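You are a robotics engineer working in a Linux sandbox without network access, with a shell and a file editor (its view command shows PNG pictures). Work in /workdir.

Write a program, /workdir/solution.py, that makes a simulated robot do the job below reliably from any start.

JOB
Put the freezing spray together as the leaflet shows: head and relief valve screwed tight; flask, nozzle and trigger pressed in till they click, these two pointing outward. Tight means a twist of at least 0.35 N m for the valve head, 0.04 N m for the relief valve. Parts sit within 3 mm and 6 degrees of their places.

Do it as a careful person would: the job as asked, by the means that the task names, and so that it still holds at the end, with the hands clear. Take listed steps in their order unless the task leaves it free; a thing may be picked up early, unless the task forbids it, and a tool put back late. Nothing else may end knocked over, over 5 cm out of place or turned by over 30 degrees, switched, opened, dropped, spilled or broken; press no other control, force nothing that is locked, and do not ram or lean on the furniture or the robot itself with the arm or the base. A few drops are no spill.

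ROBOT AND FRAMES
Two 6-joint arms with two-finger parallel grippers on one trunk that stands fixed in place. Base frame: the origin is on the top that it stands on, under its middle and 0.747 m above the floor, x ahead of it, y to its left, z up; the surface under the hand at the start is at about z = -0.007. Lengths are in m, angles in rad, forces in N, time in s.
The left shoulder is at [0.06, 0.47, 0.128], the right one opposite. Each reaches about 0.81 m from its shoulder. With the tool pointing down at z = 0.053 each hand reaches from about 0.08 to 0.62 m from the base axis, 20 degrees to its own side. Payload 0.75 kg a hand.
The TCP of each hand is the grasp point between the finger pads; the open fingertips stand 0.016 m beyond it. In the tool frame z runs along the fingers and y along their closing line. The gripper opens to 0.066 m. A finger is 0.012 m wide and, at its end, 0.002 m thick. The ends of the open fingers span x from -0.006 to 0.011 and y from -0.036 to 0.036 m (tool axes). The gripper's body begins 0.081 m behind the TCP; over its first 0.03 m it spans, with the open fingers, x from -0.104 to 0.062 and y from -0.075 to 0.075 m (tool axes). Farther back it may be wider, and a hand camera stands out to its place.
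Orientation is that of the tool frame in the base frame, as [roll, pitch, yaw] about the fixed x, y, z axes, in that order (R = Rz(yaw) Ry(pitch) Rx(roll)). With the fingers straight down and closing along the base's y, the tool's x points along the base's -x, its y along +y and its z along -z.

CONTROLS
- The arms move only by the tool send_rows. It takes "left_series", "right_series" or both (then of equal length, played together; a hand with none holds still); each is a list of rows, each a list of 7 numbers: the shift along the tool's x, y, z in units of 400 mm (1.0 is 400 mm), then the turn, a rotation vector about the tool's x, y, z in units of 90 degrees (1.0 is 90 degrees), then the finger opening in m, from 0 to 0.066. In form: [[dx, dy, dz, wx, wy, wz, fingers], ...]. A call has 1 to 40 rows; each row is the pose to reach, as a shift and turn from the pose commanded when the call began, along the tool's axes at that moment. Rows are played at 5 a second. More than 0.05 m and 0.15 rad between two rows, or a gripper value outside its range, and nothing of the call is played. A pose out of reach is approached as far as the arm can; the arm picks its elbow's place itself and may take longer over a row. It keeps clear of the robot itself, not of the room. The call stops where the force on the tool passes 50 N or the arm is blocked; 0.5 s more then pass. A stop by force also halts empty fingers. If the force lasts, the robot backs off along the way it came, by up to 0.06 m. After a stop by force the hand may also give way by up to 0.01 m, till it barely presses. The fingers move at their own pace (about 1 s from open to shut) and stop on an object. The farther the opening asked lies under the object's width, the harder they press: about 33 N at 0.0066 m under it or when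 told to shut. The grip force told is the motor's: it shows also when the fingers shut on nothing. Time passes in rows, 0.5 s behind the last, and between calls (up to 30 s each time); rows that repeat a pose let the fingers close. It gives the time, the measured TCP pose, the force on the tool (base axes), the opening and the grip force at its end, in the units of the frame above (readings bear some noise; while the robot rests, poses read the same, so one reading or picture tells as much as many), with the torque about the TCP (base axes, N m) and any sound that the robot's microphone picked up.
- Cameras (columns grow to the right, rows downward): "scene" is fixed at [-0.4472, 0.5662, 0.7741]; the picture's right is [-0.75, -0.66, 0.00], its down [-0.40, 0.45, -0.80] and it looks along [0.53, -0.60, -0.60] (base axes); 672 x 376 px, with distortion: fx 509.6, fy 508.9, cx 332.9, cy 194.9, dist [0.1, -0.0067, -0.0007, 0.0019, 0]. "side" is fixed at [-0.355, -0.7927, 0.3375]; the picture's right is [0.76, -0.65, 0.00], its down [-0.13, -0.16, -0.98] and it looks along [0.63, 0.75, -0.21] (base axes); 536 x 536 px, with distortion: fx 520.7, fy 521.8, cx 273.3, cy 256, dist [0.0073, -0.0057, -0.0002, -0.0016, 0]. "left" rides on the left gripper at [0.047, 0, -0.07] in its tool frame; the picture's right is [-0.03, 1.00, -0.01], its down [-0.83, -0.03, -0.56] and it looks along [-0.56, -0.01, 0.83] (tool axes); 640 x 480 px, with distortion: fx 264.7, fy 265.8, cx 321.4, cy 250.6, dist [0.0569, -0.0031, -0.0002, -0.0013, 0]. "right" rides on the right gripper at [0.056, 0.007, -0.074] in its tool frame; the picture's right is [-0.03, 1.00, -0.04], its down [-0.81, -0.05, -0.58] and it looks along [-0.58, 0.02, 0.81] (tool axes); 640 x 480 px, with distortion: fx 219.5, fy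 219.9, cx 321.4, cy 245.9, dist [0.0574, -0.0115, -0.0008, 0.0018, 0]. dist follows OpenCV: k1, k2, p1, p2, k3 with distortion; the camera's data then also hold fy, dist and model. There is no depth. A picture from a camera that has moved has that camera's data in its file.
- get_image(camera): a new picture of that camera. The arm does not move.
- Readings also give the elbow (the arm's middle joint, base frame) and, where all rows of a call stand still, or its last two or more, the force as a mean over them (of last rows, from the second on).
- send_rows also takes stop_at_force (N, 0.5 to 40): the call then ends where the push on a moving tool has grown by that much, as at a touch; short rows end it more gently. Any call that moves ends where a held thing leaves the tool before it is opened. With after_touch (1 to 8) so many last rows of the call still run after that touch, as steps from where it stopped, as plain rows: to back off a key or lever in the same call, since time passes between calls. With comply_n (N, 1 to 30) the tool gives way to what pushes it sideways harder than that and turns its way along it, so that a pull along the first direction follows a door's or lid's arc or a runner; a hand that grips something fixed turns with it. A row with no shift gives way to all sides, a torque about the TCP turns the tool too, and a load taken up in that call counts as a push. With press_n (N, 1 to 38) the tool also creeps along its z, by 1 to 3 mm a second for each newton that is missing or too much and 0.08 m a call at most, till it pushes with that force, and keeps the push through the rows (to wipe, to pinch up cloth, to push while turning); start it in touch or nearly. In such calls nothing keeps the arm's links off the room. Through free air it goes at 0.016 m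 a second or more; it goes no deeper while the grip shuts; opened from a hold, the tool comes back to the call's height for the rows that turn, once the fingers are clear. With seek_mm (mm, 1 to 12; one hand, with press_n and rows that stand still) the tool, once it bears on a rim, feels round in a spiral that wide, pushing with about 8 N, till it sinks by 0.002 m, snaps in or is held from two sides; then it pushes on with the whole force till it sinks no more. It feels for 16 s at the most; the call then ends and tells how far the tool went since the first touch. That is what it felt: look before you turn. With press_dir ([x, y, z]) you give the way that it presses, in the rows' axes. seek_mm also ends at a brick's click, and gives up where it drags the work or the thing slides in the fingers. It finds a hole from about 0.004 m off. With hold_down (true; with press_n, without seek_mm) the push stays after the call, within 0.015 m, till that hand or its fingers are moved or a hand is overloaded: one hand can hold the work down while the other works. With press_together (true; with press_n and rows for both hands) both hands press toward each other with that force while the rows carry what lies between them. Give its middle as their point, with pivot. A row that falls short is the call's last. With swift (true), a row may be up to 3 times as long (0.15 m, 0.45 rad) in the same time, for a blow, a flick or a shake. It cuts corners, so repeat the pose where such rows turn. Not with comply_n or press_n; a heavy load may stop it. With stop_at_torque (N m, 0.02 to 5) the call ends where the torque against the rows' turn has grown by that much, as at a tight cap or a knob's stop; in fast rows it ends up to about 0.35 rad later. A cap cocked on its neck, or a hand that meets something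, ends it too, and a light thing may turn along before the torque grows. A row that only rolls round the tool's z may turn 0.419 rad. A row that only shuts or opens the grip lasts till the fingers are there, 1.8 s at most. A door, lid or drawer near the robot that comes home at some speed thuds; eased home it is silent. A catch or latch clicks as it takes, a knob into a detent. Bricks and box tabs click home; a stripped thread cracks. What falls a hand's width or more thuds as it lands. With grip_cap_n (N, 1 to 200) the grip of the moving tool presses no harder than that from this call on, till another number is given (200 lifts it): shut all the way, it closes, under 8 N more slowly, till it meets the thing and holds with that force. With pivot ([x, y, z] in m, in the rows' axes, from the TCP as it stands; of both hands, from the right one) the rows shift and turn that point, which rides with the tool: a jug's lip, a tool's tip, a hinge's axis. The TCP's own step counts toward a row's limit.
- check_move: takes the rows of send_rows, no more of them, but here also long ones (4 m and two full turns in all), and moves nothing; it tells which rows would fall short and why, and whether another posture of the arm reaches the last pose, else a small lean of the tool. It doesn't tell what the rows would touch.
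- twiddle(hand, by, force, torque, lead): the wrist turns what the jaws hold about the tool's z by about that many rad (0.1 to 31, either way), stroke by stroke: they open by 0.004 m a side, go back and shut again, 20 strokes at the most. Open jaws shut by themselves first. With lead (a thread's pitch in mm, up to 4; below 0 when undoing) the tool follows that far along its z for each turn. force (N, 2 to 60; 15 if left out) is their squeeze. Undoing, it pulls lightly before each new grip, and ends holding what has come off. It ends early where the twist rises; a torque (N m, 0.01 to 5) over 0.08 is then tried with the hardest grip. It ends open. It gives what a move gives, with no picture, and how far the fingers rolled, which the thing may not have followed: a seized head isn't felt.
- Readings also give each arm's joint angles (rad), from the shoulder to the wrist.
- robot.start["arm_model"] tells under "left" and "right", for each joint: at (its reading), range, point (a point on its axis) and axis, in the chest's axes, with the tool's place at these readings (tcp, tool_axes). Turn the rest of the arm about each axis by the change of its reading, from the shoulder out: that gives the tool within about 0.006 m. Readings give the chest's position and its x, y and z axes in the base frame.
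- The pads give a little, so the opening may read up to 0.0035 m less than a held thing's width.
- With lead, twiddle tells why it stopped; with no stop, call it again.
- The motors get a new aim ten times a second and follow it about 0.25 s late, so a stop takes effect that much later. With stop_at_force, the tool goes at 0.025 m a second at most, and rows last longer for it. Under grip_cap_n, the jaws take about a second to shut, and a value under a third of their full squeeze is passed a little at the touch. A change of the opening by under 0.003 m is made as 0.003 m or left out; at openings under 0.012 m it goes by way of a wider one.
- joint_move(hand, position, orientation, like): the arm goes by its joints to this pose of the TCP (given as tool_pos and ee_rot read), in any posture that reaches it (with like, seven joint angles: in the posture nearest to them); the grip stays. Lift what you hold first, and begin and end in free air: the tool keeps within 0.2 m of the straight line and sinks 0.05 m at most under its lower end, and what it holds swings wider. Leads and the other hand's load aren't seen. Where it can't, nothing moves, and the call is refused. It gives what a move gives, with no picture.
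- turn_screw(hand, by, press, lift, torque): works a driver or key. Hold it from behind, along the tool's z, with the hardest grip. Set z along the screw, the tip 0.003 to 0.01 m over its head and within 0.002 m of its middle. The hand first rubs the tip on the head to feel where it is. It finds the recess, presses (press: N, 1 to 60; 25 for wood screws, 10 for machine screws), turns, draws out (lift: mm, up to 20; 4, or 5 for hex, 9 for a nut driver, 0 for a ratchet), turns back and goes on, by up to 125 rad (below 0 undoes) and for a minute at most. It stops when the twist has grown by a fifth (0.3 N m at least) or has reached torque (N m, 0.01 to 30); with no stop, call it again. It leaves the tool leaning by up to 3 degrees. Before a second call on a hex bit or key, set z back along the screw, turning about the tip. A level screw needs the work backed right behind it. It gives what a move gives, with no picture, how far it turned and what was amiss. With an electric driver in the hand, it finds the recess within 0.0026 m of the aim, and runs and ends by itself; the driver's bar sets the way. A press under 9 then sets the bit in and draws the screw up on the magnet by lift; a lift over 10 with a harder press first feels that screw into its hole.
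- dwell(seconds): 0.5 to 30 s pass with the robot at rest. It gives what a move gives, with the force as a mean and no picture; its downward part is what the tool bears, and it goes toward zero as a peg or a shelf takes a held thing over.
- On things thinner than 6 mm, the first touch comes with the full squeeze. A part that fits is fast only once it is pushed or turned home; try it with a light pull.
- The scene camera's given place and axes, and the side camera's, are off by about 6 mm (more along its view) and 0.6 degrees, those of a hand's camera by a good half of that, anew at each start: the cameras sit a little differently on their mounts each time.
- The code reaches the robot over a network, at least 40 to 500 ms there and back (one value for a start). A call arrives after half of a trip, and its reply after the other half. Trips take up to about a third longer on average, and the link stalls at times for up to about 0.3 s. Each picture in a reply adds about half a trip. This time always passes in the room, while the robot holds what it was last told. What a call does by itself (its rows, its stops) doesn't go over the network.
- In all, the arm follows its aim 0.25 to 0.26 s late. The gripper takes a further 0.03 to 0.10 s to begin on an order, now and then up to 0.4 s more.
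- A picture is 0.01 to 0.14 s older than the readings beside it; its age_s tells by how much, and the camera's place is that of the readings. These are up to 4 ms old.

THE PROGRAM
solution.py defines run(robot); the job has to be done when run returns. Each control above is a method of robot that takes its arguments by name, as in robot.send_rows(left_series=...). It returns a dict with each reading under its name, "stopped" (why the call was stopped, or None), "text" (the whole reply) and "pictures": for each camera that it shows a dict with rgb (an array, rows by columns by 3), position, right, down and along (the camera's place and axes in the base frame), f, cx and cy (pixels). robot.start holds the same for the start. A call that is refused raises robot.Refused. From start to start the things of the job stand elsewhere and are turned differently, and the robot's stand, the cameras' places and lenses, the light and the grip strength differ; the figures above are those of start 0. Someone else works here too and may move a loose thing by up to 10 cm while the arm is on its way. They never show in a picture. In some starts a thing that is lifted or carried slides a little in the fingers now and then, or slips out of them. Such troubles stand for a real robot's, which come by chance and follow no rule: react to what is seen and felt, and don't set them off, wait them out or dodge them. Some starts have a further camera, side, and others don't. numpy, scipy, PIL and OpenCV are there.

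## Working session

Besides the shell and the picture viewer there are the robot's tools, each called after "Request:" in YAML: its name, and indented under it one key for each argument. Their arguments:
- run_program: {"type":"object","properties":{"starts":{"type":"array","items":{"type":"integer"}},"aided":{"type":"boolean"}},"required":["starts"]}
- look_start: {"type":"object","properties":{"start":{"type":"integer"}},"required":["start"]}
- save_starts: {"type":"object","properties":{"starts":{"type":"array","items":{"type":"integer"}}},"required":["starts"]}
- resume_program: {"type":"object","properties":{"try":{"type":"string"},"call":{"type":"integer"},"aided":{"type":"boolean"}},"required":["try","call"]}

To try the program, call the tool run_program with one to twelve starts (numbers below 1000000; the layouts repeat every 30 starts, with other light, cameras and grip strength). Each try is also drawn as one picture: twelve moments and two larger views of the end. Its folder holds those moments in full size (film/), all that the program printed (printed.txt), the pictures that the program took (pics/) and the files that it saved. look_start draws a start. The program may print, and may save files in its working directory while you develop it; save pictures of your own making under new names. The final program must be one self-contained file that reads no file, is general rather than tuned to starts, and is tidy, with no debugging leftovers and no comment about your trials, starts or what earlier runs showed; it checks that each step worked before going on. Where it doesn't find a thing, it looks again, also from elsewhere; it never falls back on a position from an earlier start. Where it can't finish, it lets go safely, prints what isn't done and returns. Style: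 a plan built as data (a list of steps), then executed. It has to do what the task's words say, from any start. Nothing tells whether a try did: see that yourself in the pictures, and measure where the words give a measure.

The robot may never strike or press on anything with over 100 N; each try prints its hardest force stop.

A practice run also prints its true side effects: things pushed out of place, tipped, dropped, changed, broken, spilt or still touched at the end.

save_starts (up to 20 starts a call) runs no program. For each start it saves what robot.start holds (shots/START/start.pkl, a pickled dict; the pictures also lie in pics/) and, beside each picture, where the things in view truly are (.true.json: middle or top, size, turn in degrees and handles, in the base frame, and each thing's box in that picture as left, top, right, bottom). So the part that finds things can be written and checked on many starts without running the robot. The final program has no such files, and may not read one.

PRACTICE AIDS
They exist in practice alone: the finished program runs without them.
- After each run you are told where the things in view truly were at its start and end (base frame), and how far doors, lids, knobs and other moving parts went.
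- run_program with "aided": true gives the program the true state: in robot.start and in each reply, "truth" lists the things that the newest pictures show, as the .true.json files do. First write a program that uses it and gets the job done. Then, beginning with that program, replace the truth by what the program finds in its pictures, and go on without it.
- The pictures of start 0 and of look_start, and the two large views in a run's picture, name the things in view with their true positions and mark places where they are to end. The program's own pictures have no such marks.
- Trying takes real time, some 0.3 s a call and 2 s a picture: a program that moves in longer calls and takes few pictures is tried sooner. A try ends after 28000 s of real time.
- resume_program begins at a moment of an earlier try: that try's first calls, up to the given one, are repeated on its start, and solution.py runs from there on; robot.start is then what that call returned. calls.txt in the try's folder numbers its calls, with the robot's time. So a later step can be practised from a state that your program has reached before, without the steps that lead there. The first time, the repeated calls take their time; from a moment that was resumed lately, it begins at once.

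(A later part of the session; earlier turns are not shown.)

```bash
cd /workdir && cat w/hz.py; cat w/dev.py; cat w/x5.py; cat w/build.sh; ls; ls -d *085* */*085* 2>/dev/null
```

```text
# holder height / force and foot & flask yaw at each hard push of the holder
import pickle,sys,re,numpy as np
for run in sys.argv[1:]:
    L=pickle.load(open(f'/workdir/runs/{run}/log.pkl','rb')); t=open(f'/workdir/runs/{run}/log.txt').read(); n=int(re.search(r'screw head call (\d+)',t)[1]); r=[x for x in L[:n+1] if 'left_ee_rot' in x][-1]
    h='left' if abs(r['left_ee_rot'][1])>1 else 'right'; T={}; o=[]
    C=[int(m[1]) for m in re.finditer(r'^ +(\d+) t\S+ \{'+h+r': 3\}',t,re.M)]
    for i,x in enumerate(L):
        T.update({k['name']:k for k in x.get('truth',[])})
        if i>=n-1 and i in C: o.append(f"{i}:z{x[h+'_tool_pos'][2]*1000:.0f}F{x[h+'_ft_force'][2]:.0f}s{T['insulating sleeve']['centre'][2]*1000:.0f}")
    print(run[-3:],'table',T['spray parts stand']['foot_top_z'][0],*o[:20])


# ======== development wrapper (not part of the final program)
import os,pickle,time,traceback
cv2.setNumThreads(1)
np.set_printoptions(precision=1,suppress=True,linewidth=220)
NAMES=dict(foot='spray foot',flask='spray flask',sleeve='insulating sleeve',ring='seal ring',tube='dip tube',head='valve head',valve='relief valve',nozzle='spray nozzle',trigger='spray trigger',stand='spray parts stand')
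TRUTH={}; LOG=[]; TILES=[]; FITS=[]; _out=open('log.txt','w')
def say(*a): _out.write(' '.join(str(x) for x in a)+'\n'); _out.flush()
_print=print
def print(*a): say('##',*a); _print(*a)
def tpose(n):
    T=TRUTH; k=T['spray flask']['size'][2]/.127 if 'spray parts stand' not in T else T['spray parts stand']['size'][0]/.22
    t=T[NAMES[n]]; R=rot(Z*(t.get('yaw',0)+(180 if n=='trigger' else 0))*DEG)
    z=t['foot_top_z'][0] if 'foot_top_z' in t else t['top_z']-.0045*k
    return frame(np.r_[t['centre'][:2],z+(.05*k if n=='trigger' else 0)]+R@X*k*dict(nozzle=-.0285,trigger=-.0155).get(n,0),R)
def tile(fit,label='',S=200):
    o=fit.outline()
    if o is None: return None
    lo,hi=o.pixels.min(0),o.pixels.max(0); c=(lo+hi)/2; s=S*.7/max((hi-lo).max(),30)
    im=cv2.warpAffine(fit.picture.rgb[...,::-1].clip(0,255).astype(np.uint8),np.array([[s,0,S/2-s*c[0]],[0,s,S/2-s*c[1]]]),(S,S),flags=cv2.INTER_CUBIC); im=(255*(im/255)**.8).astype(np.uint8)
    for u in o.pixels: cv2.circle(im,tuple(int(v) for v in ((u-c)*s+S/2)*8),6,(255,255,0),-1,cv2.LINE_AA,3)
    im=im[::-1,::-1].copy()
    for col,t in(((0,0,0),3),((0,255,255),1)): cv2.putText(im,f'{label} {fit.support:.2f} s{fit.seen:.1f} m{fit.surprise:.1f}',(2,12),0,.4,col,t)
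    return im
class Short(dict):
    def __repr__(s): return f"<{s['name'].split()[-1]} {s['centre']} y{s.get('yaw')} t{s.get('tilt')} z{s.get('foot_top_z',s.get('top_z'))}>"
class Spy:
    def __init__(s,r): s.r=r; s.start=r.start; s.Refused=r.Refused; s.note(r.start,'start',{})
    def note(s,r,name,kw):
        TRUTH.update({t['name']:Short(t) for t in r.get('truth',[])}); LOG.append(dict(r,call=name,kw=kw,pictures={c:{**p,'rgb':None} for c,p in r.get('pictures',{}).items()}))
    def __getattr__(s,name):
        def f(**kw):
            r=getattr(s.r,name)(**kw); s.note(r,name,kw)
            if 'time' in r:
                h=kw.get('hand') or('left' if 'left_series' in kw else 'right'); o={a:(len(b) if "series" in a else np.round(b,3).tolist()) for a,b in kw.items() if "hand" not in kw}
                extra=[l for l in r['text'].split('\n') if not l.startswith(('time','left_','right_','chest','left joints','right joints')) and l.strip()]
                say(f"  {CALL0[0]+len(LOG)-1} t{r['time']} {name.replace('send_rows','')}{h[0] if 'hand' in kw else ''}",str(o).replace('_series','').replace("'",''),np.array(r[h+'_tool_pos'])*1000,'F',r[h+'_ft_force'],'T',r[h+'_wrist_torque'],f"op{r[h+'_opening']*1000:.1f} g{r[h+'_gripper_force']}",*extra)
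            return r
        return f
_fit=World.fit; QUIET=[0]
def _logged(self,thing,view):
    f=_fit(self,thing,view)
    if f and not QUIET[0] and f.seen>.2 and f.length>30:
        label=f"{view.n}{view.camera.parent.side[0]} {thing.name}"
        say(f'    fit {label} sup{f.support:.2f} seen{f.seen:.2f} len{f.length:.0f} m{f.surprise:.1f}',f.twist/spread(1,1))
        key=lambda b:next((k for k,s in SHAPES.items() if s.solids[0] is b.shape.solids[0]),None) or ('trunk' if b.shape is TRUNK_SHAPE else next(round(t.opening/MM,1) for t in self.tools.values() if t.body().shape is b.shape))
        FITS.append(dict(n=view.n,side=view.camera.parent.side,cast=view.camera.cast,camera=f.camera,prior=f.prior,bodies=[(key(b),b.pose,b.scale) for b in(f.body,*f.screens)],support=f.support,held=isinstance(thing.parent,Tool)))
        if f.support<.55 or f.surprise>4:
            t=tile(f,label)
            if t is not None: TILES.append(t)
    return f
World.fit=_logged
def _wrap(cls,name,before=None,after=None):
    g=getattr(cls,name)
    def f(*a,**k):
        if before: before(*a,**k)
        r=g(*a,**k)
        if after: after(r,*a,**k)
        return r
    setattr(cls,name,f)
def _q(v): QUIET[0]=v
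_wrap(World,'search',lambda *a:_q(1),lambda r,w,t,V,*a:(_q(0),say('search',t.name,len(V),r,t.pose[:3,3]*1000,f'{bearing(t.pose[:3,0])/DEG:.0f}',TRUTH.get(NAMES[t.name]))))
_wrap(View,'__init__',after=lambda r,v,*a:setattr(v,'n',len(LOG)-1))
_wrap(Handler,'sink',after=lambda r,j,a,g:say('sink left',f'{r*1000:.1f}',j.clicked))
_wrap(Handler,'pick',after=lambda r,j,a,n:say('in hand',n,f'swing {a.swing(a.pose)/DEG:.0f}',(j.world.body(j.things[n],j.things[n].local).world(PARTS[n].tips*Z)-TIPS)*1000,j.things[n].local[:2,2]/DEG,f'op {a.tool.opening*1000-PARTS[n].width*j.world.scale:.1f}'))
_wrap(Job,'turn',after=lambda r,j,n,a:say('turn',n,f'{a/DEG:.0f}: {r*100:.0f} hold {j.holder.reading("ft_force")[2]:.0f}',rel(n),TRUTH.get('spray foot','')))
_wrap(Handler,'inspect',after=lambda r,j,a,*N:say('seen',*[f"{n}{(j.things[n].local-j.seat(n))[:3,3]*1000}t{np.arccos(min(j.things[n].local[2,2],1))/DEG:.0f} / {rel(n)}" for n in N if n!='foot'],r or ''))
def ringoff():
    if not TRUTH: return ''
    o=np.mean([TRUTH[NAMES[n]]['centre'][:2] for n in('flask','sleeve','foot')],0); c=np.array(TRUTH['seal ring']['corners'])[:,:2]-o; s=np.linalg.lstsq(np.c_[2*c,np.ones(4)],(c**2).sum(1),rcond=None)[0]
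    return (2*s[:2]+TRUTH['seal ring']['centre'][:2]-o)/3*1000
def rstate():
    if not TRUTH: return 0,0,0
    t,f,h=TRUTH['seal ring'],TRUTH['spray flask'],TRUTH['valve head']
    o=np.array(h['centre'][:2])*.6+.4*np.array(f['centre'][:2])
    c=(np.array(t['corners'])[:,:2]-o)*1000; s=np.linalg.lstsq(np.c_[2*c,np.ones(4)],(c**2).sum(1),rcond=None)[0]
    e=(s[:2]+2*(t['centre'][:2]-o)*1000)/3
    return round(float(norm(e)),1),round(bearing(e)/DEG),h['yaw']-f['yaw']
def _ringlog(r,j,a,*N):
    t=j.things['ring']
    if 'ring' in N and isinstance(t.parent,Tool) and TRUTH:
        c=np.array(TRUTH['seal ring']['corners']); n=unit(np.cross(c[2]-c[0],c[3]-c[1])); say('ring est',(t.pose-j.things['flask'].pose)[:3,3]*1000,t.pose[:2,2]/DEG,'true',(tpose('flask')[:3,3]-TRUTH['seal ring']['centre'])*-1000-2.2*Z,n[:2]*np.sign(n[2])/DEG)
_wrap(Handler,'look',after=_ringlog)
_wrap(Handler,'look',after=lambda r,j,a,*N:[say('yaw',f'{twist_between(j.seat(n),j.things[n].local)[5]/DEG:.1f}',rel(n)) for n in N[-1:] if n in('trigger','nozzle') and j.things[n].parent is j.things['head']])
_wrap(Job,'ring_bulge',after=lambda r,j,s:say('bulge',f'{r:.2f}',rstate()))
_wrap(Handler,'stand_up',after=lambda r,j,a,n:say('stood',rel(n)))
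def rel(n):
    """true pose of a part on its carrier"""
    try:
        k=TRUTH['spray parts stand']['size'][0]/.22; L=inverse(tpose(PARTS[n].on))@tpose(n)
        return f"{n}{L[:3,3]*1000-np.array(PARTS[n].seat)*k}y{wrap(bearing(L[:3,0])-bearing(PARTS[n].seat))/DEG:.0f}t{TRUTH[NAMES[n]].get('tilt',0)}"
    except KeyError: return ''
def _nodes(j): w=j.world; return [None,w.table,j.spot,*w.things.values(),*w.tools.values(),*[t.parent for t in w.tools.values()],*w.cameras.values()]
def _plain(o): return {k:v for k,v in vars(o).items() if isinstance(v,(int,float,str,np.ndarray,np.generic)) or k in('mounted','strokes','misses')}
CALL0=[0]; START0=[None]
def checkpoint(j,name):
    w=j.world; N=_nodes(j); n=CALL0[0]+len(LOG)-1; A=[None,*j.arms]
    pickle.dump(dict(call=n,belief=(w.belief.mean,w.belief.cov),nodes=[(N.index(x.parent),_plain(x)) for x in N[1:]],arms=[_plain(a) for a in j.arms],job=_plain(j),roles={k:A.index(getattr(j,k)) for k in('holder','worker','steadying')},truth={k:dict(v) for k,v in TRUTH.items()},reply={k:v for k,v in j.reply.items() if k!='pictures'}),open(f'ck_{name}.pkl','wb'))
    if not os.path.exists('start.pkl'): pickle.dump(START0[0] or j.robot.start,open('start.pkl','wb'))
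    return n
def restore(robot,run,step):
    d=pickle.load(open(f'/workdir/runs/{run}/ck_{step}.pkl','rb')); robot.start=START0[0]=pickle.load(open(f'/workdir/runs/{run}/start.pkl','rb')); j=Job(robot); j.reply=d['reply']; w=j.world; N=_nodes(j); CALL0[0]=d['call']
    w.belief.mean,w.belief.cov=d['belief']; vars(j).update(d['job']); TRUTH.update({k:Short(v) for k,v in d['truth'].items()})
    for x,(p,v) in zip(N[1:],d['nodes']): x.parent=N[p]; vars(x).update(v)
    for a,v in zip(j.arms,d['arms']): vars(a).update(v)
    for k,i in d['roles'].items(): setattr(j,k,[None,*j.arms][i])
    return j
def resume(robot,prefix):
    import glob
    J=lambda r:np.r_[r['left_joint angles'],r['right_joint angles']]
    p=min(glob.glob(f'/workdir/runs/{prefix}*/ck_*.pkl'),key=lambda p:norm(J(pickle.load(open(p,'rb'))['reply'])-J(robot.start)))
    say('resumed',p); return restore(robot,p.split('/')[-2],p.split('ck_')[-1][:-4])
_attempt=attempt; T0=time.time()
def attempt(job,action,*a):
    i=next((i for i,s in enumerate(PLAN) if s[1:]==(action,*a)),None)
    if os.path.exists('/workdir/STOP') or os.path.exists('STOP'): raise RuntimeError('stopped by hand')
    n=checkpoint(job,i) if i is not None and not os.path.exists(f'ck_{i}.pkl') else CALL0[0]+len(LOG)-1
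    say(f'== {i} {action.__name__}',*a,f'call {n} real {time.time()-T0:.0f} k {job.world.scale:.3f}')
    r=_attempt(job,action,*a)
    if TRUTH and i is not None and i>1: say('true',*[rel(n) for n in(a or job.mounted[1:]*(i>12))])
    return r
_run=run
def run(robot):
    t0=time.time(); c0=time.process_time()
    try: _run(Spy(robot))
    except Exception: say(traceback.format_exc()); print("CRASH",traceback.format_exc()[-200:])
    finally:
        print(f'{len(LOG)} calls, {time.time()-t0:.0f} s, cpu {time.process_time()-c0:.0f} s'); pickle.dump(LOG,open('log.pkl','wb')); pickle.dump(FITS,open('fits.pkl','wb'))
        for j in range(0,len(TILES),60):
            tl=TILES[j:j+60]
            while len(tl)%10: tl.append(0*tl[0])
            cv2.imwrite(f'fits{j//60}.jpg',np.vstack([np.hstack(tl[i:i+10]) for i in range(0,len(tl),10)]),[1,92])
_wrap(Handler,'put_on_rest',after=lambda r,j,a,n:say('rested',n,j.off_rest(n),TRUTH.get(NAMES[n])))

def drop(j,n,lo,hi):
    """dev only: let a part fall, to practise the recovery"""
    arm=j.worker; t=j.things[n]; rng=np.random.default_rng(int(abs(j.robot.start['left_tool_pos'][0])*1e7+abs(j.robot.start['right_tool_pos'][2])*1e5))
    if not t.parent or t.crosswise or not lo<=rng.random()<hi: return
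    try:
        j.pick(arm,n); arm.move(shifted(arm.pose,(.09 if n=='tube' else .02)*Z),step=.02)
        j.travel(arm,shifted(arm.pose,[rng.uniform(-.02,.06),rng.uniform(-.04,.04),0])); arm.grip(WIDE_OPEN)
    except Setback as s: say(n,s)
    t.parent=None; j.recover(); print('dropped',n,TRUTH[NAMES[n]]['tilt'])
def _ins(n,lo,hi): PLAN.insert([i for i,s in enumerate(PLAN) if s[-1]==n][-1],('drop',drop,n,lo,hi))
_ins('valve',0,.3); _ins('trigger',.3,.7); _ins('nozzle',.5,1)
#!/bin/bash
# build.sh [final | experiment files...]
cd /workdir
if [ "$1" = final ]; then cat lib/*.py > solution.py; else cat lib/*.py "$@" w/dev.py > solution.py; fi
python3 -m py_compile solution.py && wc -l solution.py
__pycache__
lib
old
pics
runs
shots
solution.py
start0
w
old/v085
runs/085_start187
runs/085_start191
runs/085_start196
runs/085_start197
runs/085_start201
runs/085_start202
runs/085_start205
runs/085_start207
```

```bash
cd /workdir && cat lib/h_arm.py; grep -n "^==\|^##" runs/085_start187/log.txt | cut -c1-150
```

```text
# ---------------------------------------------------------------- the arms

class Setback(Exception):
    """A step did not go as planned."""


TIPS = np.array([3, 0, 16.8]) * MM
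FINE, FAIR, ROUGH = spread([0.5, 0.5, 1.5], 0.8), spread([0.9, 0.9, 1.5], 1), spread([2, 2, 3], 1.5)
WIDE_OPEN = 0.066


class Arm:
    """Moves a hand to true poses, aiming past each joint's sag and friction."""

    FRICTION = np.array([2.4, 13, 6, 2, 2.8, 2]) * 1e-3
    SCATTER = np.array([1.2, 2.5, 4, 0.8, 2.2, 1.2]) * 1e-3
    STIFFNESS = np.array([200, 290, 450, 60, 60, 20])
    REACH = 0.59
    RAIL = np.linspace([0, -55, -100], [0, 55, -100], 7) * MM

    def __init__(self, job, side):
        self.job, self.side = job, side
        self.tool = job.world.tools[side]
        self.aim, self.fingers = self.tool.joints, WIDE_OPEN
        self.bias, self.stand = np.zeros(6), None
        self.sign = np.sign(self.tool.shoulder[1])
        self.inward = -self.sign * np.pi / 2

    @property
    def pose(self):
        return self.tool.pose

    def reading(self, name):
        return np.array(self.job.reply[f"{self.side}_{name}"])

    def station(self, x, y, z):
        """The hand looking down and inward, with y counted toward its own side."""
        return frame([x, self.sign * y, z], pointing(self.inward))

    def swing(self, pose):
        """How far the hand is turned from facing inward, the way round that the wrist can."""
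        ahead = bearing(apply(pose, -0.2 * Z) - self.tool.shoulder)
        return wrap(ahead - self.inward) + wrap(bearing(pose[:3, 1]) - np.pi / 2 - ahead)

    def closing_along(self, line):
        """The less swung of the two yaws at which the fingers close along a line."""
        return self.inward + wrap(2 * (bearing(line) - self.inward) + np.pi) / 2

    def within_reach(self, pose):
        """The pose, drawn toward the shoulder if the arm would be stretched there."""
        wrist = apply(pose, -0.2 * Z) - self.tool.shoulder
        excess = norm(wrist[:2]) - np.sqrt(max(self.REACH ** 2 - wrist[2] ** 2, 0))
        return shifted(pose, -max(excess, 0) * unit(wrist * [1, 1, 0]))

    def as_read(self, pose):
        """Where the robot takes the hand to be at a true pose, as it keeps clear of itself."""
        return self.tool.linkage.forward(self.joints_for(pose))[0]

    def strain(self, pose):
        """How ill a pose suits the arm: swung round, leaning, stretched or close to the shoulder."""
        if self.tool.joints_for(pose) is None:
            return np.inf
        rail = apply(self.as_read(pose), self.RAIL) - self.tool.shoulder
        cramped = (0.146 - norm(rail[:, :2]).min()) / 0.002
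        stretched = (norm(apply(pose, -0.24 * Z) - self.tool.shoulder) - 0.57) / 0.006
        return (self.swing(pose) ** 2 / 2 + norm(pose[:2, 2] / 0.25) ** 2
                + max(cramped, stretched, 0) ** 2)

    def joints_for(self, goal):
        joints = self.tool.joints_for(goal)
        if joints is None:
            raise Setback(f"the {self.side} arm does not reach")
        return joints

    def aim_for(self, joints, change, force=0.0):
        """The aim that leaves the joints here after a change, pressing down with a force."""
        lift = self.tool.linkage.forward(joints)[1][2]
        lever = abs(lift[1])
        sag = np.array([0, 0.06 * lever - 0.006, 0.016 * lever, 0, 0, 0]) + self.bias
        friction = self.FRICTION + np.array([0, 0.018 * (lever - 0.3), 0, 0, 0, 0])
        sense = np.sign(change) * (abs(change) > 0.0005)
        return joints - sag + sense * friction - lift * force / self.STIFFNESS

    def send(self, aims, **options):
        """Play joint aims as rows."""
        for first in range(0, len(aims), 40):
            back = inverse(self.tool.linkage.forward(self.aim)[0])
            steps = [back @ self.tool.linkage.forward(aim)[0] for aim in aims[first:first + 40]]
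            rows = [np.r_[s[:3, 3] / 0.4, rotvec(s[:3, :3]) / (np.pi / 2), self.fingers].tolist()
                    for s in steps]
            reply = self.job.call("send_rows", **{self.side + "_series": rows}, **options)
            self.aim = aims[first + len(rows) - 1]
            if reply["stopped"]:
                self.job.anchor()  # a stop makes both arms forget their aims
                raise Setback(reply["stopped"])
            if "out of reach" in reply["text"]:
                self.job.anchor(self)

    def anchor(self, joints=None):
        """Give the arm an absolute aim where it stands, so that later rows start from a known one."""
        joints = self.tool.joints if joints is None else joints
        aim = self.aim_for(joints, joints - self.tool.joints)
        pose = self.tool.linkage.forward(aim)[0]
        self.job.call("joint_move", hand=self.side, position=pose[:3, 3].tolist(),
                      orientation=Rotation.from_matrix(pose[:3, :3]).as_euler("xyz").tolist(),
                      like=np.insert(aim, 2, 0).tolist())
        self.aim = aim

    def change_posture(self, goal):
        """Go to a goal by the joints, in stages that each keep near their straight line."""
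        for joints in np.linspace(self.tool.joints, self.joints_for(goal), 5)[1:]:
            self.anchor(joints)

    def move(self, *goals, step=0.033):
        """Go through the goals along straight lines."""
        aims, pose, joints = [], self.pose, self.tool.joints
        for goal in map(self.within_reach, goals):
            way = twist_between(pose, goal)
            count = int(max(norm(way[:3]) / step, norm(way[3:]) / 0.11)) + 1
            for i in range(count):
                before, joints = joints, self.joints_for(nudged(pose, way * (i + 1) / count))
                aims.append(self.aim_for(joints, (joints - before) * count))
            pose = goal
        self.send(aims + aims[-1:] * 2)

    def correction(self, goal, lever, leeway):
        """A small joint change toward the goal by as few joints as will do, and the miss."""
        reach, weights = self.pose[:3, :3] @ lever, 1 / leeway[:, None]
        miss = (weights * carried(twist_between(self.pose, goal)[:, None], reach))[:, 0]
        slopes = weights * carried(self.tool.jacobian, reach)
        options = []
        for moving in product((0, 1), repeat=6):
            used = slopes * moving
            change = np.linalg.lstsq(used, miss, rcond=1e-3)[0]
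            options.append((norm(used @ change - miss) ** 2 + np.sum((used * self.SCATTER) ** 2) / 2,
                            change))
        return min(options, key=lambda option: option[0])[1], norm(miss)

    def settle(self, goal, lever=TIPS, leeway=FINE):
        """Ease the hand onto a goal, minding most the point at this lever in the tool's axes."""
        if self.correction(goal, lever, spread(6, 2))[1] > 1:
            self.move(goal, step=0.02)
        for _ in range(8):
            change, miss = self.correction(goal, lever, leeway)
            if miss < 1.2 or not change.any():
                return
            joints = self.tool.joints + change
            self.send([self.aim_for(joints, change)] * 2)
            self.bias = np.clip(self.bias + 0.3 * (self.tool.joints - joints), -0.012, 0.012)

    def creep(self, goal, force=0.0):
        joints = self.joints_for(goal)
        self.send([self.aim_for(joints, joints - self.tool.joints, force)] * 2)

    def bear(self, force):
        """Press down where the hand stands, or over where it has taken its stand."""
        joints, ways = self.tool.joints, np.linalg.pinv(self.tool.jacobian, 1e-2)
        if self.stand is not None:
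            joints = self.stand + ways[:, 2] * (self.tool.jacobian[2] @ (joints - self.stand))
        self.send([self.aim_for(joints, -0.005 * ways[:, 2], force)] * 3)

    def grip(self, opening, **options):
        """Set the fingers, and let the arm stop pressing."""
        self.fingers = float(np.clip(opening, 0, WIDE_OPEN))
        self.send([self.aim_for(self.tool.joints, np.zeros(6))] * 4, **options)

    def roll(self, angle, opening, **options):
        """Set the fingers, then turn the last joint alone, clockwise as seen from the wrist."""
        lead = [self.aim] * (0 if opening == self.fingers else 2)
        sense = np.sign(self.tool.jacobian[3:, 5] @ self.pose[:3, 2]) * np.eye(6)[5]
        shares = np.linspace(0, angle, int(abs(angle) / 0.33) + 2)[1:]
        self.fingers = opening
        self.send(lead + [self.aim + sense * share for share in (*shares, angle)], **options)

    def view(self):
        data = self.job.robot.get_image(camera=self.side)["pictures"][self.side]
        return View(self.job.world.cameras[self.side], self.job.reply, data)
1:== 0 survey call 0 real 0 k 0.970
25:== 1 set_foot call 21 real 201 k 0.921
71:== 2 mount flask call 53 real 262 k 0.923
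137:== 3 mount sleeve call 100 real 337 k 0.925
144:## Setback (slide the sleeve over the flask): the sleeve is not where it was
145:== None recover call 104 real 346 k 0.925
151:== 3 mount sleeve call 108 real 351 k 0.925
215:== 4 secure tube call 155 real 426 k 0.925
217:== 5 secure nozzle call 155 real 426 k 0.925
219:== 6 secure trigger call 155 real 426 k 0.925
266:== 7 lay_ring call 185 real 469 k 0.926
353:== 8 mount tube call 221 real 574 k 0.928
431:== 9 mount head call 270 real 656 k 0.928
493:== 10 steady call 308 real 736 k 0.928
517:== 11 screw head call 322 real 762 k 0.928
658:== 12 seat_ring call 399 real 1472 k 0.929
1344:## Setback (see that the head has not squeezed the seal ring out): the head does not come tight
1345:== None recover call 809 real 3789 k 0.930
1350:== 12 seat_ring call 813 real 3810 k 0.930
2293:## Setback (see that the head has not squeezed the seal ring out): the head does not come tight
2294:== None recover call 1423 real 5897 k 0.930
2299:== 12 seat_ring call 1427 real 5919 k 0.930
2310:== 13 drop valve 0 0.3 call 1433 real 5946 k 0.930
2312:== 14 screw valve call 1433 real 5946 k 0.930
2511:## Setback (screw the relief valve on tight): the valve caught on its way in
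2512:== None recover call 1581 real 6244 k 0.930
2516:== 14 screw valve call 1584 real 6253 k 0.930
2688:## Setback (screw the relief valve on tight): the valve caught on its way in
2689:== None recover call 1712 real 6488 k 0.930
2693:== 14 screw valve call 1715 real 6495 k 0.930
2851:## Setback (screw the relief valve on tight): the valve caught on its way in
2852:== None recover call 1829 real 6720 k 0.930
2855:== 14 screw valve call 1831 real 6727 k 0.930
3024:## Setback (screw the relief valve on tight): the valve caught on its way in
3025:== None recover call 1956 real 6978 k 0.930
3029:== None give_up call 1959 real 6987 k 0.930
3048:## Not done: screw the relief valve on tight; turn the pegs clear of the holding hand; drop; press the trigger on, pointing outward; drop; press 
3049:## 1977 calls, 7024 s, cpu 182 s
```

```bash
cd /workdir && cat lib/i_handling.py
```

```text
# ---------------------------------------------------------------- handling the parts

@dataclass(frozen=True)
class Part:
    """Where a part goes and how it is held; lengths in mm."""

    on: str              # what carries it in the end
    seat: tuple          # its place on that
    entry: float         # how far over its place it begins to engage
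    bears: float         # if it stops higher over its place than this, it has caught on an edge
    tips: float          # how high on it the fingertips take hold
    width: float         # how far they are open then
    room: float = 16     # how much wider they come to it; less, inside a soft, round part
    grip: float = 0      # the opening that they are told, to take hold
    lean: float = 0      # how far the hand leans, for room or for reach
    thread: float = 0    # how far over its place it rests until it is screwed down
    clicks: bool = False
    ledge: tuple = None  # the finger opening and height at which it can be pushed from above


PARTS = {
    "foot": Part("spot", (0, 0, 0), 5, 8, 13, 32.5, room=-14, grip=40),
    "flask": Part("foot", (0, 0, 8), 18, 5, 107, 33.7, clicks=True, ledge=(37, 104.9)),
    "sleeve": Part("flask", (0, 0, 17.9), 109, 5, 53, 55.3),
    "ring": Part("flask", (0, 0, 104.9), 29, 5, -6, 39, room=18, grip=39),
    "tube": Part("flask", (0, 0, 34.3), 93, 4, 99.5, 12.8, lean=12 * DEG),
    "head": Part("flask", (0, 0, 109.2), 32, 12, 13, 51.2, thread=7.5),
    "valve": Part("head", (0, 0, 36.5), 9, 5.7, 15, 17, thread=3.2),
    "trigger": Part("head", (-PEG_OFFSET, 0, 38.2), 11, 7, 5, 13.8, clicks=True, ledge=(0, 22)),
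    "nozzle": Part("head", (PEG_OFFSET, 0, 38.2), 11, 7, 23.5, 5.4, clicks=True, ledge=(8, 20.8)),
}

# How far beside its rest a part only balances on an edge of the stand, in mm.
BALANCING = {"tube": (14, 45), "nozzle": (4, 22), "trigger": (11, 25)}
FEELERS = [(0, 0), (0, 0), (1.3, 0), (-1.3, 0), (0, 1.3), (0, -1.3)]
PARKED = (0.18, 0.38, 0.22)
ROUNDS = ([PARKED, (0.18, 0.28, 0.22), (0.18, 0.18, 0.22), (0.18, 0.08, 0.22)],
          [(0.28, 0.42, 0.29), (0.28, 0.3, 0.29), (0.28, 0.14, 0.29), (0.08, 0.22, 0.22),
           (0.08, 0.31, 0.22)])
SEARCH_ORDER = ("foot", "ring", "valve", "stand", "head", "tube", "nozzle", "trigger", "sleeve",
                "flask")


@dataclass(frozen=True)
class Berth:
    """A place to lower a part into: on what, where on that, and by which things it is seen."""

    carrier: Node
    local: np.ndarray
    marks: list

    @property
    def pose(self):
        return self.carrier.pose @ self.local


class Handler:
    """Finds, takes, carries and seats parts."""

    def __init__(self, robot):
        self.robot, self.reply = robot, robot.start
        self.world = World(robot.start)
        self.things = self.world.things
        self.arms = [Arm(self, side) for side in self.world.tools]
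        self.spot = Node(self.world.belief, self.world.table)
        self.mounted = []
        self.steadying = None
        self.source, self.gripped, self.shown = None, 0.0, 0.0
        self.misses = []
        self.clicked = False

    def call(self, control, **arguments):
        try:
            self.reply = getattr(self.robot, control)(**arguments)
        except self.robot.Refused as refusal:
            raise Setback(f"a move was refused: {refusal}") from refusal
        self.world.read(self.reply)
        self.clicked |= any(word in str(self.reply.get("heard")) for word in ("snap", "click"))
        return self.reply

    def anchor(self, *arms):
        """Give arms known aims again. One that rests on the sleeve aims where it stands."""
        for arm in arms or self.arms:
            arm.aim = arm.tool.joints
            if arm is not self.steadying or arm.fingers:
                with suppress(Setback):
                    arm.anchor()

    def load(self, arm):
        return next((thing for thing in self.things.values() if thing.parent is arm.tool), None)

    def carrier(self, name):
        return self.things.get(PARTS[name].on, self.spot)

    def apart(self, one, other):
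        """How far two things are from each other, if their places are known."""
        one, other = self.things[one], self.things[other]
        return norm((one.pose - other.pose)[:2, 3]) if one.parent and other.parent else np.inf

    def off_rest(self, name):
        """How far a part lies from its rest, in mm along the stand's axes."""
        stand = self.world.body(self.things["stand"])
        return stand.local(self.things[name].pose[:3, 3]) - RESTS.get(name, 0)

    def seat(self, name, over=0.0):
        """A part's place on its carrier, pointing outward."""
        place = PARTS[name].seat
        return turned(frame((place + over * Z) * self.world.mm), bearing(place))

    def hand_at(self, pose, height, yaw, lean=0.0):
        """The hand facing yaw, with its fingertips so many mm up the axis of a pose."""
        axes = pointing(yaw - bearing(pose[:3, 0]), lean)
        return pose @ frame(height * self.world.mm * Z, axes) @ frame(-TIPS)

    # Looking

    def look(self, arm, *names):
        """Take a picture, and tell for each thing how far it shows where it is believed to be."""
        view = arm.view()
        return {name: self.world.observe(self.things[name], view, 0.2) for name in names}

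    def review(self, arm, wanted):
        """Check what lies loose in sight, search for what has moved, and tell if one thing shows."""
        view, seen = arm.view(), []
        for name in SEARCH_ORDER:
            thing = self.things[name]
            if thing.parent is self.world.table or name == wanted:
                thing.loosen(spread([1, 1, 0], [0, 0, 0 if thing.round else 1]))
                merit = self.world.observe(thing, view, 0.25 if name == wanted else 0.5)
                if merit > 0 or (merit < -0.15 or name == wanted) and self.locate([name], [view]):
                    seen.append(name)
        return wanted in seen

    def unsettle(self, shift=1.0):
        """The spray may have slid, and its soft foot gives under the holding hand."""
        sag = 1.5 if self.steadying else 0
        self.things["foot"].loosen(spread([shift, shift, sag], [sag / 5, sag / 5, 0]))

    def lose(self, name):
        self.things[name].parent = None
        raise Setback(f"the {name} is not where it was")

    def lost(self):
        return [name for name in SEARCH_ORDER if not self.things[name].parent]

    def locate(self, names, views):
        names = [name for name in names if not self.locate_on_carrier(name, views)]
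        found = [self.world.locate(self.things[name], views) for name in names]
        for thing in (self.things[name] for name in ("ring", "valve") if name in names):
            if thing.parent and self.things["stand"].parent:
                floor = self.world.floor_under(thing.pose, thing.shape.points)
                thing.tie(frame(floor * self.world.mm * Z), spread([np.inf, np.inf, 0.5], np.inf))
        self.world.read(self.reply)
        return all(found)

    def locate_on_carrier(self, name, views):
        """Search for a part over its place, where it may have been left or have caught."""
        if name == "stand" or PARTS[name].on not in self.mounted:
            return False
        thing, carrier = self.things[name], self.carrier(name)
        span = spread([5, 5, 7], [15, 15, 0 if thing.round else 16])
        seats = product({name, "nozzle"} if name == "trigger" else {name},
                        np.arange(0, min(PARTS[name].entry, 25), 10))
        places = [pose for seat in seats
                  for pose in all_turns(carrier.pose @ self.seat(*seat), 1 if thing.round else 12)]
        return self.world.search(thing, views, carrier, places, span, span / 2)

    def find(self, *names):
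        """Look over the table with the free hands, and again from elsewhere, till these are found."""
        for stations in ROUNDS:
            views = []
            for arm in self.arms:
                if arm is not self.steadying and not self.load(arm):
                    self.make_way(arm)
                    arm.fingers = WIDE_OPEN
                    for station in stations:
                        self.travel(arm, arm.station(*station))
                        views.append(arm.view())
            self.locate(self.lost(), views)
            for name in set(names) & set(self.lost()) & set(SIDE_HOLDS):
                if self.mounted or stations is ROUNDS[-1]:
                    self.world.locate_fallen(self.things[name], views)
                    self.world.read(self.reply)
            missing = [name for name in names if not self.things[name].parent]
            if not missing:
                return
        raise Setback("not found: " + ", ".join(missing))

    # Moving

    def travel(self, arm, goal):
        """Take the hand and its load to a goal, or over it, on a taut line over everything."""
        start, load, count = arm.pose, self.load(arm), 36
        relief = self.world.relief(arm.tool, load)
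        bodies = [arm.tool.body(), arm.tool.body(opening=arm.fingers)]
        bodies += [self.world.body(load)] if load else []
        points = apply(inverse(start), np.vstack([b.world(b.shape.points) for b in bodies]))
        swing = (arm.swing(goal) - arm.swing(start)) * np.r_[0, 0, 0, Z] * (start[2, 2] < -0.7)
        way, routes = twist_between(start, nudged(goal, -swing)), []
        for pace in (1, 3, 1 / 3):
            poses = [nudged(nudged(start, way * share), swing * share ** pace)
                     for share in np.linspace(0, 1, count + 1)]
            heights = [pose[2, 3] + max(relief.lack(apply(pose, points), 0.016).max() + 0.012, 0)
                       for pose in poses]
            routes.append((max(heights) + 0.02 * (pace != 1), poses, np.array(heights)))
        _, poses, heights = min(routes, key=lambda route: route[0])
        corners = sorted(ConvexHull([*enumerate(heights), (0, -1), (count, -1)]).vertices)[:-2]
        route = [shifted(poses[i], (np.interp(i, corners, heights[corners]) - poses[i][2, 3]) * Z)
                 for i in sorted({*corners, *range(0, count, 9)})]
        if route[0][2, 3] > start[2, 3] + 0.002:
            arm.move(route[0], step=0.012)
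        arm.move(*route[1:])

    def make_way(self, arm):
        for other in self.arms:
            if other is not arm and other is not self.steadying:
                self.park(other)

    def parked(self, arm):
        return norm((arm.pose - arm.station(*PARKED))[:3, 3]) < 0.03

    def park(self, arm):
        if not self.parked(arm):
            self.travel(arm, arm.station(*PARKED))

    def roomiest(self, arm, name, poses, sequel=None):
        """Of some poses of the hand on a part, the one with most room that is not far swung.

        A sequel tells where the hand then has to go from each; it needs room there too.
        """
        relief = self.world.relief(arm.tool, self.things[name])
        hand = arm.tool.body(opening=self.gape(name)).shape.points * MM

        def crowding(pose):
            if arm.tool.joints_for(pose) is None:
                return np.inf
            return sum(ramp(relief.lack(apply(pose, hand), margin), -margin, 0).sum()
                       * (0.004 / margin) ** 2 for margin in (0.004, 0.01, 0.024))

        def cost(pose):
            tried = sum(norm(twist_between(pose, miss) / spread(12, 25)) < 1 for miss in self.misses)
            later = crowding(sequel(pose)) if sequel else 0
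            return crowding(pose) + arm.strain(pose) + 3 * tried + later

        return min(poses, key=cost)

    # Taking

    def width(self, name):
        width = SIDE_HOLDS[name][2] if self.things[name].crosswise else PARTS[name].width
        return width * self.world.mm

    def gape(self, name):
        room = 12 if self.things[name].crosswise else PARTS[name].room
        return min(self.width(name) + room * self.world.mm, WIDE_OPEN)

    def side_grasp(self, arm, name):
        """The hand's pose on a fallen part, in the part's frame."""
        (middle, line, width), back = SIDE_HOLDS[name], inverse(self.things[name].pose)
        across = unit(np.cross(line, back[:3, 2]))
        spins = (0,) if width < 10 else (-20, 0, 20)
        leans = (16,) if name == "tube" else (-12, 0, 16)
        poses = []
        for way, spin, lean in product((1, -1), spins, leans):
            axes = (rot(spin * DEG * line) @ rot(-lean * DEG * across)
                    @ np.c_[way * line, way * across, np.cross(line, across)])
            tips = (middle + (3.5 + width / 7) * axes[:, 2]) * self.world.mm
            poses.append(inverse(back) @ frame(tips, axes) @ frame(-TIPS))
        return back @ self.roomiest(
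            arm, name, poses, lambda pose: self.perch(arm, name, back @ pose).pose @ back @ pose)

    def rolled(self, pose):
        """Poses into which leaning fingers can roll the nozzle about its barrel."""
        barrel = frame(32.4 * self.world.mm * Z)
        return [pose @ barrel @ frame(0 * Z, rot(roll * DEG * X)) @ inverse(barrel)
                for roll in (-30, -20, 20, 30)]

    def grasp(self, arm, name):
        """The hand's pose on a part, in the part's frame."""
        part, thing, mm = PARTS[name], self.things[name], self.world.mm
        if thing.crosswise:
            return self.side_grasp(arm, name)
        stand, middle, tips = self.things["stand"], thing.pose, part.tips
        off_rest = self.off_rest(name)
        yaws = arm.inward + np.arange(-150, 151, 15) * DEG
        leans = [part.lean] if part.lean else [0, -10 * DEG, -20 * DEG]
        if name in ("nozzle", "trigger"):
            yaws, leans = [bearing(-middle[:3, 0])], [0]
            if arm.tool.joints_for(self.hand_at(middle, tips, yaws[0])) is None:
                yaws = [bearing(middle[:3, 0])]
            if norm(off_rest[:2]) > 4:
                tips = max(tips, PIN + 2.5)
        elif name == "ring" and norm(off_rest / [8, 25, 6]) < 1:
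            middle = shifted(middle, -np.clip(off_rest[0], -3.5, 3.5) * mm * stand.pose[:3, 0])
            skews = [0] if self.apart("ring", "valve") > 0.055 else [-8, 0, 8]
            yaws = [bearing(way * stand.pose[:3, 1]) + skew * DEG for way in (1, -1) for skew in skews]
        elif name == "ring":
            tips, leans = 0, [0, 12 * DEG]
        poses = [self.hand_at(middle, tips, yaw, lean) for yaw in yaws for lean in leans]
        if name == "nozzle" and norm(off_rest[:2]) > 4:
            poses += [self.hand_at(pose, 28, yaws[0]) for pose in self.rolled(middle)]
        return inverse(thing.pose) @ self.roomiest(arm, name, poses)

    def pick(self, arm, name):
        part, thing = PARTS[name], self.things[name]
        arm.fingers = WIDE_OPEN
        grasp = self.grasp(arm, name)
        for _ in range(3):
            planned = thing.pose @ grasp
            self.travel(arm, arm.within_reach(shifted(planned, 0.075 * Z)))
            if not self.review(arm, name):
                self.lose(name)
< truncated lines 315-326 >
...me] < -0.1:
            self.lose(name)
        if by_touch:
            self.sink(arm, shifted(thing.pose @ grasp, (0.002 if thing.crosswise else -0.001) * Z))
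        else:
            arm.settle(thing.pose @ grasp, leeway=spread(0.8, 1))
        self.source = thing.pose
        self.misses.append(thing.pose @ grasp)
        if (arm.pose - thing.pose @ grasp)[2, 3] < 0.005:
            arm.grip(part.grip * self.world.mm)
        if abs(arm.tool.opening - self.width(name)) > 0.004:
            arm.grip(self.gape(name))
            thing.loosen(spread([3, 3, 0], [0, 0, 0 if thing.round else 6]))
            raise Setback(f"the fingers missed the {name}")
        held = inverse(arm.pose) @ turned(thing.pose, bearing(grasp[:3, 0]) * thing.round)
        held[1, 3] *= name != "ring"
        if name == "nozzle" and not thing.crosswise:
            held = min([held, *self.rolled(held)], key=lambda pose: abs(pose[1, 2]))
        thing.put(arm.tool, held, spread(1, [1, 2, 1.5]))
        self.gripped, self.shown = arm.tool.opening, 0.0
        self.check_hold(arm, name)
        arm.move(shifted(arm.pose, 0.025 * Z), step=0.008)
        if name == "ring" and apply(grasp, TIPS)[2] < -0.003:
            arm.grip(35 * self.world.mm)  # clear of the bars; flat sides keep the ring from swivelling
        self.check_hold(arm, name)
        self.misses = []

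    def check_hold(self, arm, name, *others):
        """See how a part lies in the fingers now, for it may have slid; tell how others show."""
        view = arm.view()
        fit = self.world.fit(self.things[name], view)
        # The same sight again would add only its errors.
        if not (fit and self.shown > 0 and fit.support > 0.38 + self.shown and fit.surprise < 1.5):
            self.follow_slide(self.things[name], view)
        if (self.shown > 0 or self.shown == 0 and name != "ring") and self.holds(arm, name):
            return {other: self.world.observe(self.things[other], view, 0.2) for other in others}
        if name == "ring" or not self.holds(arm, name):
            self.things[name].parent = None
            arm.grip(self.gape(name))
        raise Setback(f"the {name} does not show in the fingers")

    def follow_slide(self, thing, view):
        for slide in (spread([0.6, 0.2, 0.7], [0.4, 1.5, 0.4]), spread([3, 0.5, 4], [1, 13, 2])):
            thing.loosen(slide, TIPS)
            if thing.name == "ring":
                self.world.choose_shape(thing, view, OVAL_RINGS)
            fit = self.world.fit(thing, view)
            if not fit or fit.support > 0.5 + max(self.shown - 0.12, 0):
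                break
        self.shown = self.world.observe(thing, view, 0.2)

    def holds(self, arm, name):
        """Whether a part is still in the fingers; the limp ring does not show in their opening."""
        if name == "ring":
            return self.things[name].local[2, 3] < TIPS[2] + 0.006
        return self.gripped / 3 < arm.tool.opening < self.gripped + 0.004

    # Seating

    def holding(self, name, berth, over, aside=(0, 0)):
        """The hand's pose that has the part in it so many mm over a berth."""
        place = shifted(berth.local, np.r_[aside, over] * self.world.mm)
        return berth.carrier.pose @ place @ inverse(self.things[name].local)

    def best_turn(self, arm, name, berth, yaw=None):
        """A berth turned to suit the hand, or to have it face a yaw, if the part may be turned."""
        if name in ("nozzle", "trigger"):
            return berth
        held = self.things[name].local
        poses = [pose @ inverse(held) for pose in all_turns(berth.pose, 36)]
        best = (self.roomiest(arm, name, poses) if yaw is None else
                max(poses, key=lambda pose: pose[:3, 1] @ pointing(yaw)[:, 1]))
        return replace(berth, local=inverse(berth.carrier.pose) @ best @ held)

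    def place(self, arm, name, yaw=None):
        """Carry the held part over its place and lower it till it bears or clicks."""
        part = PARTS[name]
        berth = Berth(self.carrier(name), self.seat(name), self.mounted)
        berth = self.best_turn(arm, name, berth, yaw)
        self.size_up(arm, name, self.holding(name, berth, part.entry + 14))
        self.hover(arm, name, berth)
        if name == "ring":
            self.drop_ring(arm, berth)
            return
        height = self.lower(arm, name, berth, part.thread)
        if part.clicks:
            self.press(arm, height * self.world.mm)

    def put_on_rest(self, arm, name):
        thing, stand, table = self.things[name], self.things["stand"], self.world.table
        berth = Berth(stand, frame(np.multiply(RESTS[name], self.world.mm)), ["stand"])
        berth = self.best_turn(arm, name, berth)
        stand.loosen(spread([1, 1, 0], [0, 0, 0.5]))
        self.hover(arm, name, berth)
        self.lower(arm, name, berth, 3)
        arm.grip(self.gape(name))
        thing.put(table, inverse(table.pose) @ berth.pose, spread([2, 2, 1], [3, 3, 5]))
        arm.move(shifted(arm.pose, 0.035 * Z), step=0.008)
        if self.look(arm, name)[name] < 0:
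            self.lose(name)

    def hover(self, arm, name, berth):
        entry = PARTS[name].entry
        self.travel(arm, self.holding(name, berth, entry + 14))
        self.check_hold(arm, name, *berth.marks)
        arm.settle(self.holding(name, berth, entry + 6), self.things[name].local[:3, 3], ROUGH)
        self.check_hold(arm, name, *berth.marks)

    def lower(self, arm, name, berth, stop):
        """Feel the held part down to so many mm over a berth; tell how high it then is."""
        thing, height = self.things[name], PARTS[name].entry
        for aside in FEELERS:
            arm.settle(self.holding(name, berth, height + 3, aside), thing.local[:3, 3],
                       ROUGH if name == "foot" else FINE)
            height = stop + self.sink(arm, self.holding(name, berth, stop, aside)) / self.world.mm
            if thing.crosswise:  # held so, it tips in the fingers rather than stop the hand
                self.check_hold(arm, name, *berth.marks)
                height = (thing.pose - berth.pose)[2, 3] / self.world.mm - 1
            if self.clicked or height < PARTS[name].bears:
                return height
            arm.creep(shifted(arm.pose, 0.004 * Z))
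            self.unsettle()
            self.check_hold(arm, name, *berth.marks)
        raise Setback(f"the {name} caught on its way in")

    def drop_ring(self, arm, berth):
        hand = arm.tool.body(self.holding("ring", berth, 0))
        tips = self.world.body(self.things["flask"]).local(hand.world(hand.shape.points))[:, 2].min()
        arm.settle(self.holding("ring", berth, RIM + 2 - tips), self.things["ring"].local[:3, 3],
                   spread(0.7, 1.5))
        arm.roll(0, 49 * self.world.mm)
        # Should it cling to the fingers, it comes off round the neck.
        arm.move(self.holding("ring", berth, 11), step=0.008)
        arm.roll(0, WIDE_OPEN)

    def perch(self, arm, name, grasp):
        """Where on its carrier a part can be left by a hand that holds it from the side."""
        carrier = self.carrier(name).pose
        outward = bearing(carrier[:3, 3] - arm.tool.shoulder) - bearing(carrier[:3, 0])
        yaw = outward - arm.sign * 18 * DEG - bearing(grasp[:3, 2])  # askew, the wrist stays bent
        seat = self.seat("nozzle" if name == "trigger" and np.cos(yaw) > 0 else name)
        return Berth(self.carrier(name), turned(frame(seat[:3, 3]), yaw), self.mounted)

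    def stand_up(self, arm, name):
        """Turn a part that was picked up lying upright, and leave it loosely on its carrier."""
        part, thing, aloft = PARTS[name], self.things[name], arm.station(0.2, 0.3, 0.3)
        self.size_up(arm, name, self.hand_at(self.things["foot"].pose, 200, arm.inward))
        self.travel(arm, aloft)
        self.check_hold(arm, name)
        berth = self.perch(arm, name, inverse(thing.local))
        level = self.holding(name, berth, 0) @ frame(-0.04 * Z)
        level[2, 3] = 0.34
        arm.change_posture(level)
        try:
            self.travel(arm, self.holding(name, berth, part.entry + 40) @ frame(-0.02 * Z))
            self.check_hold(arm, name, *berth.marks)
            self.hover(arm, name, berth)
            self.lower(arm, name, berth, 8.5 if name in ("nozzle", "trigger") else part.thread)
            self.let_go(arm, name)
            thing.put(thing.parent, shifted(berth.local, 0.002 * Z), spread([1, 1, 3], [3, 3, 6]))
            arm.move(arm.pose @ frame(-0.04 * Z), step=0.007)
        finally:
            self.travel(arm, level)
            arm.change_posture(aloft)

    def unhook_ring(self, arm):
        """Brush the ring off the neck's rim, where it hangs, with the shut fingertips."""
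        ring, flask = self.things["ring"], self.things["flask"]
        high = unit((flask.pose[:3, 3] - ring.pose[:3, 3] - 0.02 * ring.pose[:3, 2]) * [1, 1, 0])
        yaw = arm.closing_along(high)
        self.travel(arm, self.hand_at(flask.pose, RIM + 18, yaw))
        self.look(arm, *self.mounted, "ring")
        arm.grip(0)
        for out, up in ((0, 8), (4, 1.5), (11, 1.5), (14, 1.5), (17, 1.5)):
            arm.settle(shifted(self.hand_at(flask.pose, RIM + up, yaw), out * self.world.mm * high),
                       leeway=spread(0.7, 1))

    def size_up(self, arm, name, above):
        """Stop beside the way down, where the held part does not hide the spray, and look."""
        if not self.mounted:
            return
        side = np.sign(above[:3, 1] @ [1, 0.7 * arm.sign, 0])
        for aside in ([0.02, 0.06 * side], [0.06, 0.04 * side]):
            self.travel(arm, arm.within_reach(shifted(above, above[:3, :2] @ aside * [1, 1, 0])))
            for stray in (1, 6):
                self.unsettle(stray)
                if max(self.check_hold(arm, name, *self.mounted).values()) > 0.15:
                    return
        if not self.steadying:
            self.things["foot"].parent = None
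        raise Setback("the spray is not where it was")

    def sink(self, arm, goal):
        """Lower the hand in short steps till it bears on something; tell how far it is from the goal."""
        top = height = (arm.pose - goal)[2, 3]
        self.clicked, stalls = False, 0
        while height > -0.002 and stalls < (2 if height < 0.003 else 3) and not self.clicked:
            step = 0.01 if 0.014 < height < top - 0.03 else 0.003
            arm.creep(shifted(goal, (height - step) * Z), 3 * stalls)
            before, height = height, (arm.pose - goal)[2, 3]
            stalls = stalls + 1 if before - height < 0.001 else 0
        return height

    def press(self, arm, height):
        """Press a part that is so high over its seat ever harder, till it clicks or the hand slips."""
        start, bounds = arm.pose, [0.003, 0.003, max(height, 0) + 0.003]
        try:
            for force in range(12, 45, 4):
                if self.clicked or norm((arm.pose - start)[:3, 3] / bounds) > 1:
                    break
                arm.bear(force)
        except Setback:
            arm.anchor()
        arm.bear(0)

    def let_go(self, arm, name):
        """Take the fingers off a part that is in its place."""
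        arm.grip(self.gape(name))
        while abs(arm.tool.opening - arm.fingers) > 0.005 and arm.pose[2, 3] < 0.16:
            arm.grip(arm.tool.opening + 0.002)
            arm.creep(shifted(arm.pose, 0.003 * Z))
            arm.grip(self.gape(name))
        self.set_on(name, PARTS[name].thread)

    def set_on(self, name, over):
        """Believe a part to be about this far over its place."""
        thing, carrier = self.things[name], self.carrier(name)
        local = inverse(carrier.pose) @ thing.pose
        if name == "foot":
            thing.put(self.world.table, frame([*thing.pose[:2, 3], 0]), spread([3, 3, 0.3], 0))
        else:
            seat = turned(frame(self.seat(name, over)[:3, 3]), bearing(local[:3, 0]))
            sigmas = spread([2, 2, 9], [9, 9, 0]) if name == "ring" else spread([1, 1, 3], [1, 1, 4])
            thing.put(carrier, seat, sigmas)
            self.unsettle()

    def push_home(self, arm, name):
        """Push a part the rest of its way with the fingertips."""
        part, thing = PARTS[name], self.things[name]
        yaw, seat = arm.inward + arm.swing(arm.pose), self.seat(name)
        rise = max((thing.local - seat)[2, 3], 0) + 0.026
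        self.travel(arm, shifted(self.hand_at(thing.parent.pose @ seat, part.ledge[1], yaw), rise * Z))
        thing.loosen(spread(0, [0, 0, 0 if thing.round else 5]))
        if self.look(arm, *self.mounted, name)[name] < -0.2:
            self.lose(name)
        arm.grip(part.ledge[0] * self.world.mm)
        goal = self.hand_at(thing.parent.pose @ seat, part.ledge[1], yaw)
        arm.settle(shifted(goal, (rise - 0.002 if part.ledge[0] else rise - 0.02) * Z))
        height = self.sink(arm, goal)
        if not thing.round:
            self.turn_outward(arm, name)
        self.press(arm, height)
        arm.move(shifted(arm.pose, 0.01 * Z), step=0.008)

    def turn_outward(self, arm, name):
        """Turn a part on its peg till it points outward; once it has clicked it no longer turns."""
        thing = self.things[name]
        for _ in range(6):
            thing.loosen(spread([0.5, 0.5, 1], [2, 2, 5]))
            seen = self.look(arm, *self.mounted, name)[name] > 0
            error = twist_between(self.seat(name), thing.local)[5]
            if self.clicked or seen and abs(error) < 2 * DEG:
                return
            arm.roll(error, arm.fingers)
        raise Setback(f"the {name} does not point outward")

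    def inspect(self, arm, *names):
        """Look at the spray from the side, if need be from several, till these parts show."""
        centre = self.things["foot"].pose[:3, 3]
        top = max(body.world(body.shape.points)[:, 2].max()
                  for body in (self.world.body(self.things[n]) for n in (*self.mounted, *names)))
        unseen = set(names)
        for swing in (0, 0.5, -0.3):
            yaw = bearing(centre - arm.tool.shoulder) - arm.sign * swing
            self.travel(arm, frame([*centre[:2], max(top + 0.03, 0.17)], pointing(yaw)) @ frame(0.09 * X))
            if arm.fingers < WIDE_OPEN:
                arm.grip(WIDE_OPEN)
            merits = self.look(arm, *dict.fromkeys([*self.mounted, *names]))
            unseen -= {name for name in names if merits[name] > 0}
            if not unseen:
                break
        return unseen

    def misplaced(self, name, over=0.0):
        """Whether a part is seen farther from its place than it may be."""
        thing = self.things[name]
        miss = twist_between(self.seat(name, over), thing.local)
        middle = carried(miss[:, None], PARTS[name].tips * self.world.mm * Z)[:3, 0]
        turn = miss[3:] if name in ("nozzle", "trigger") else turn_onto(Z, thing.local[:3, 2])
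        return norm(middle) > 0.003 or norm(turn) > 6 * DEG
```

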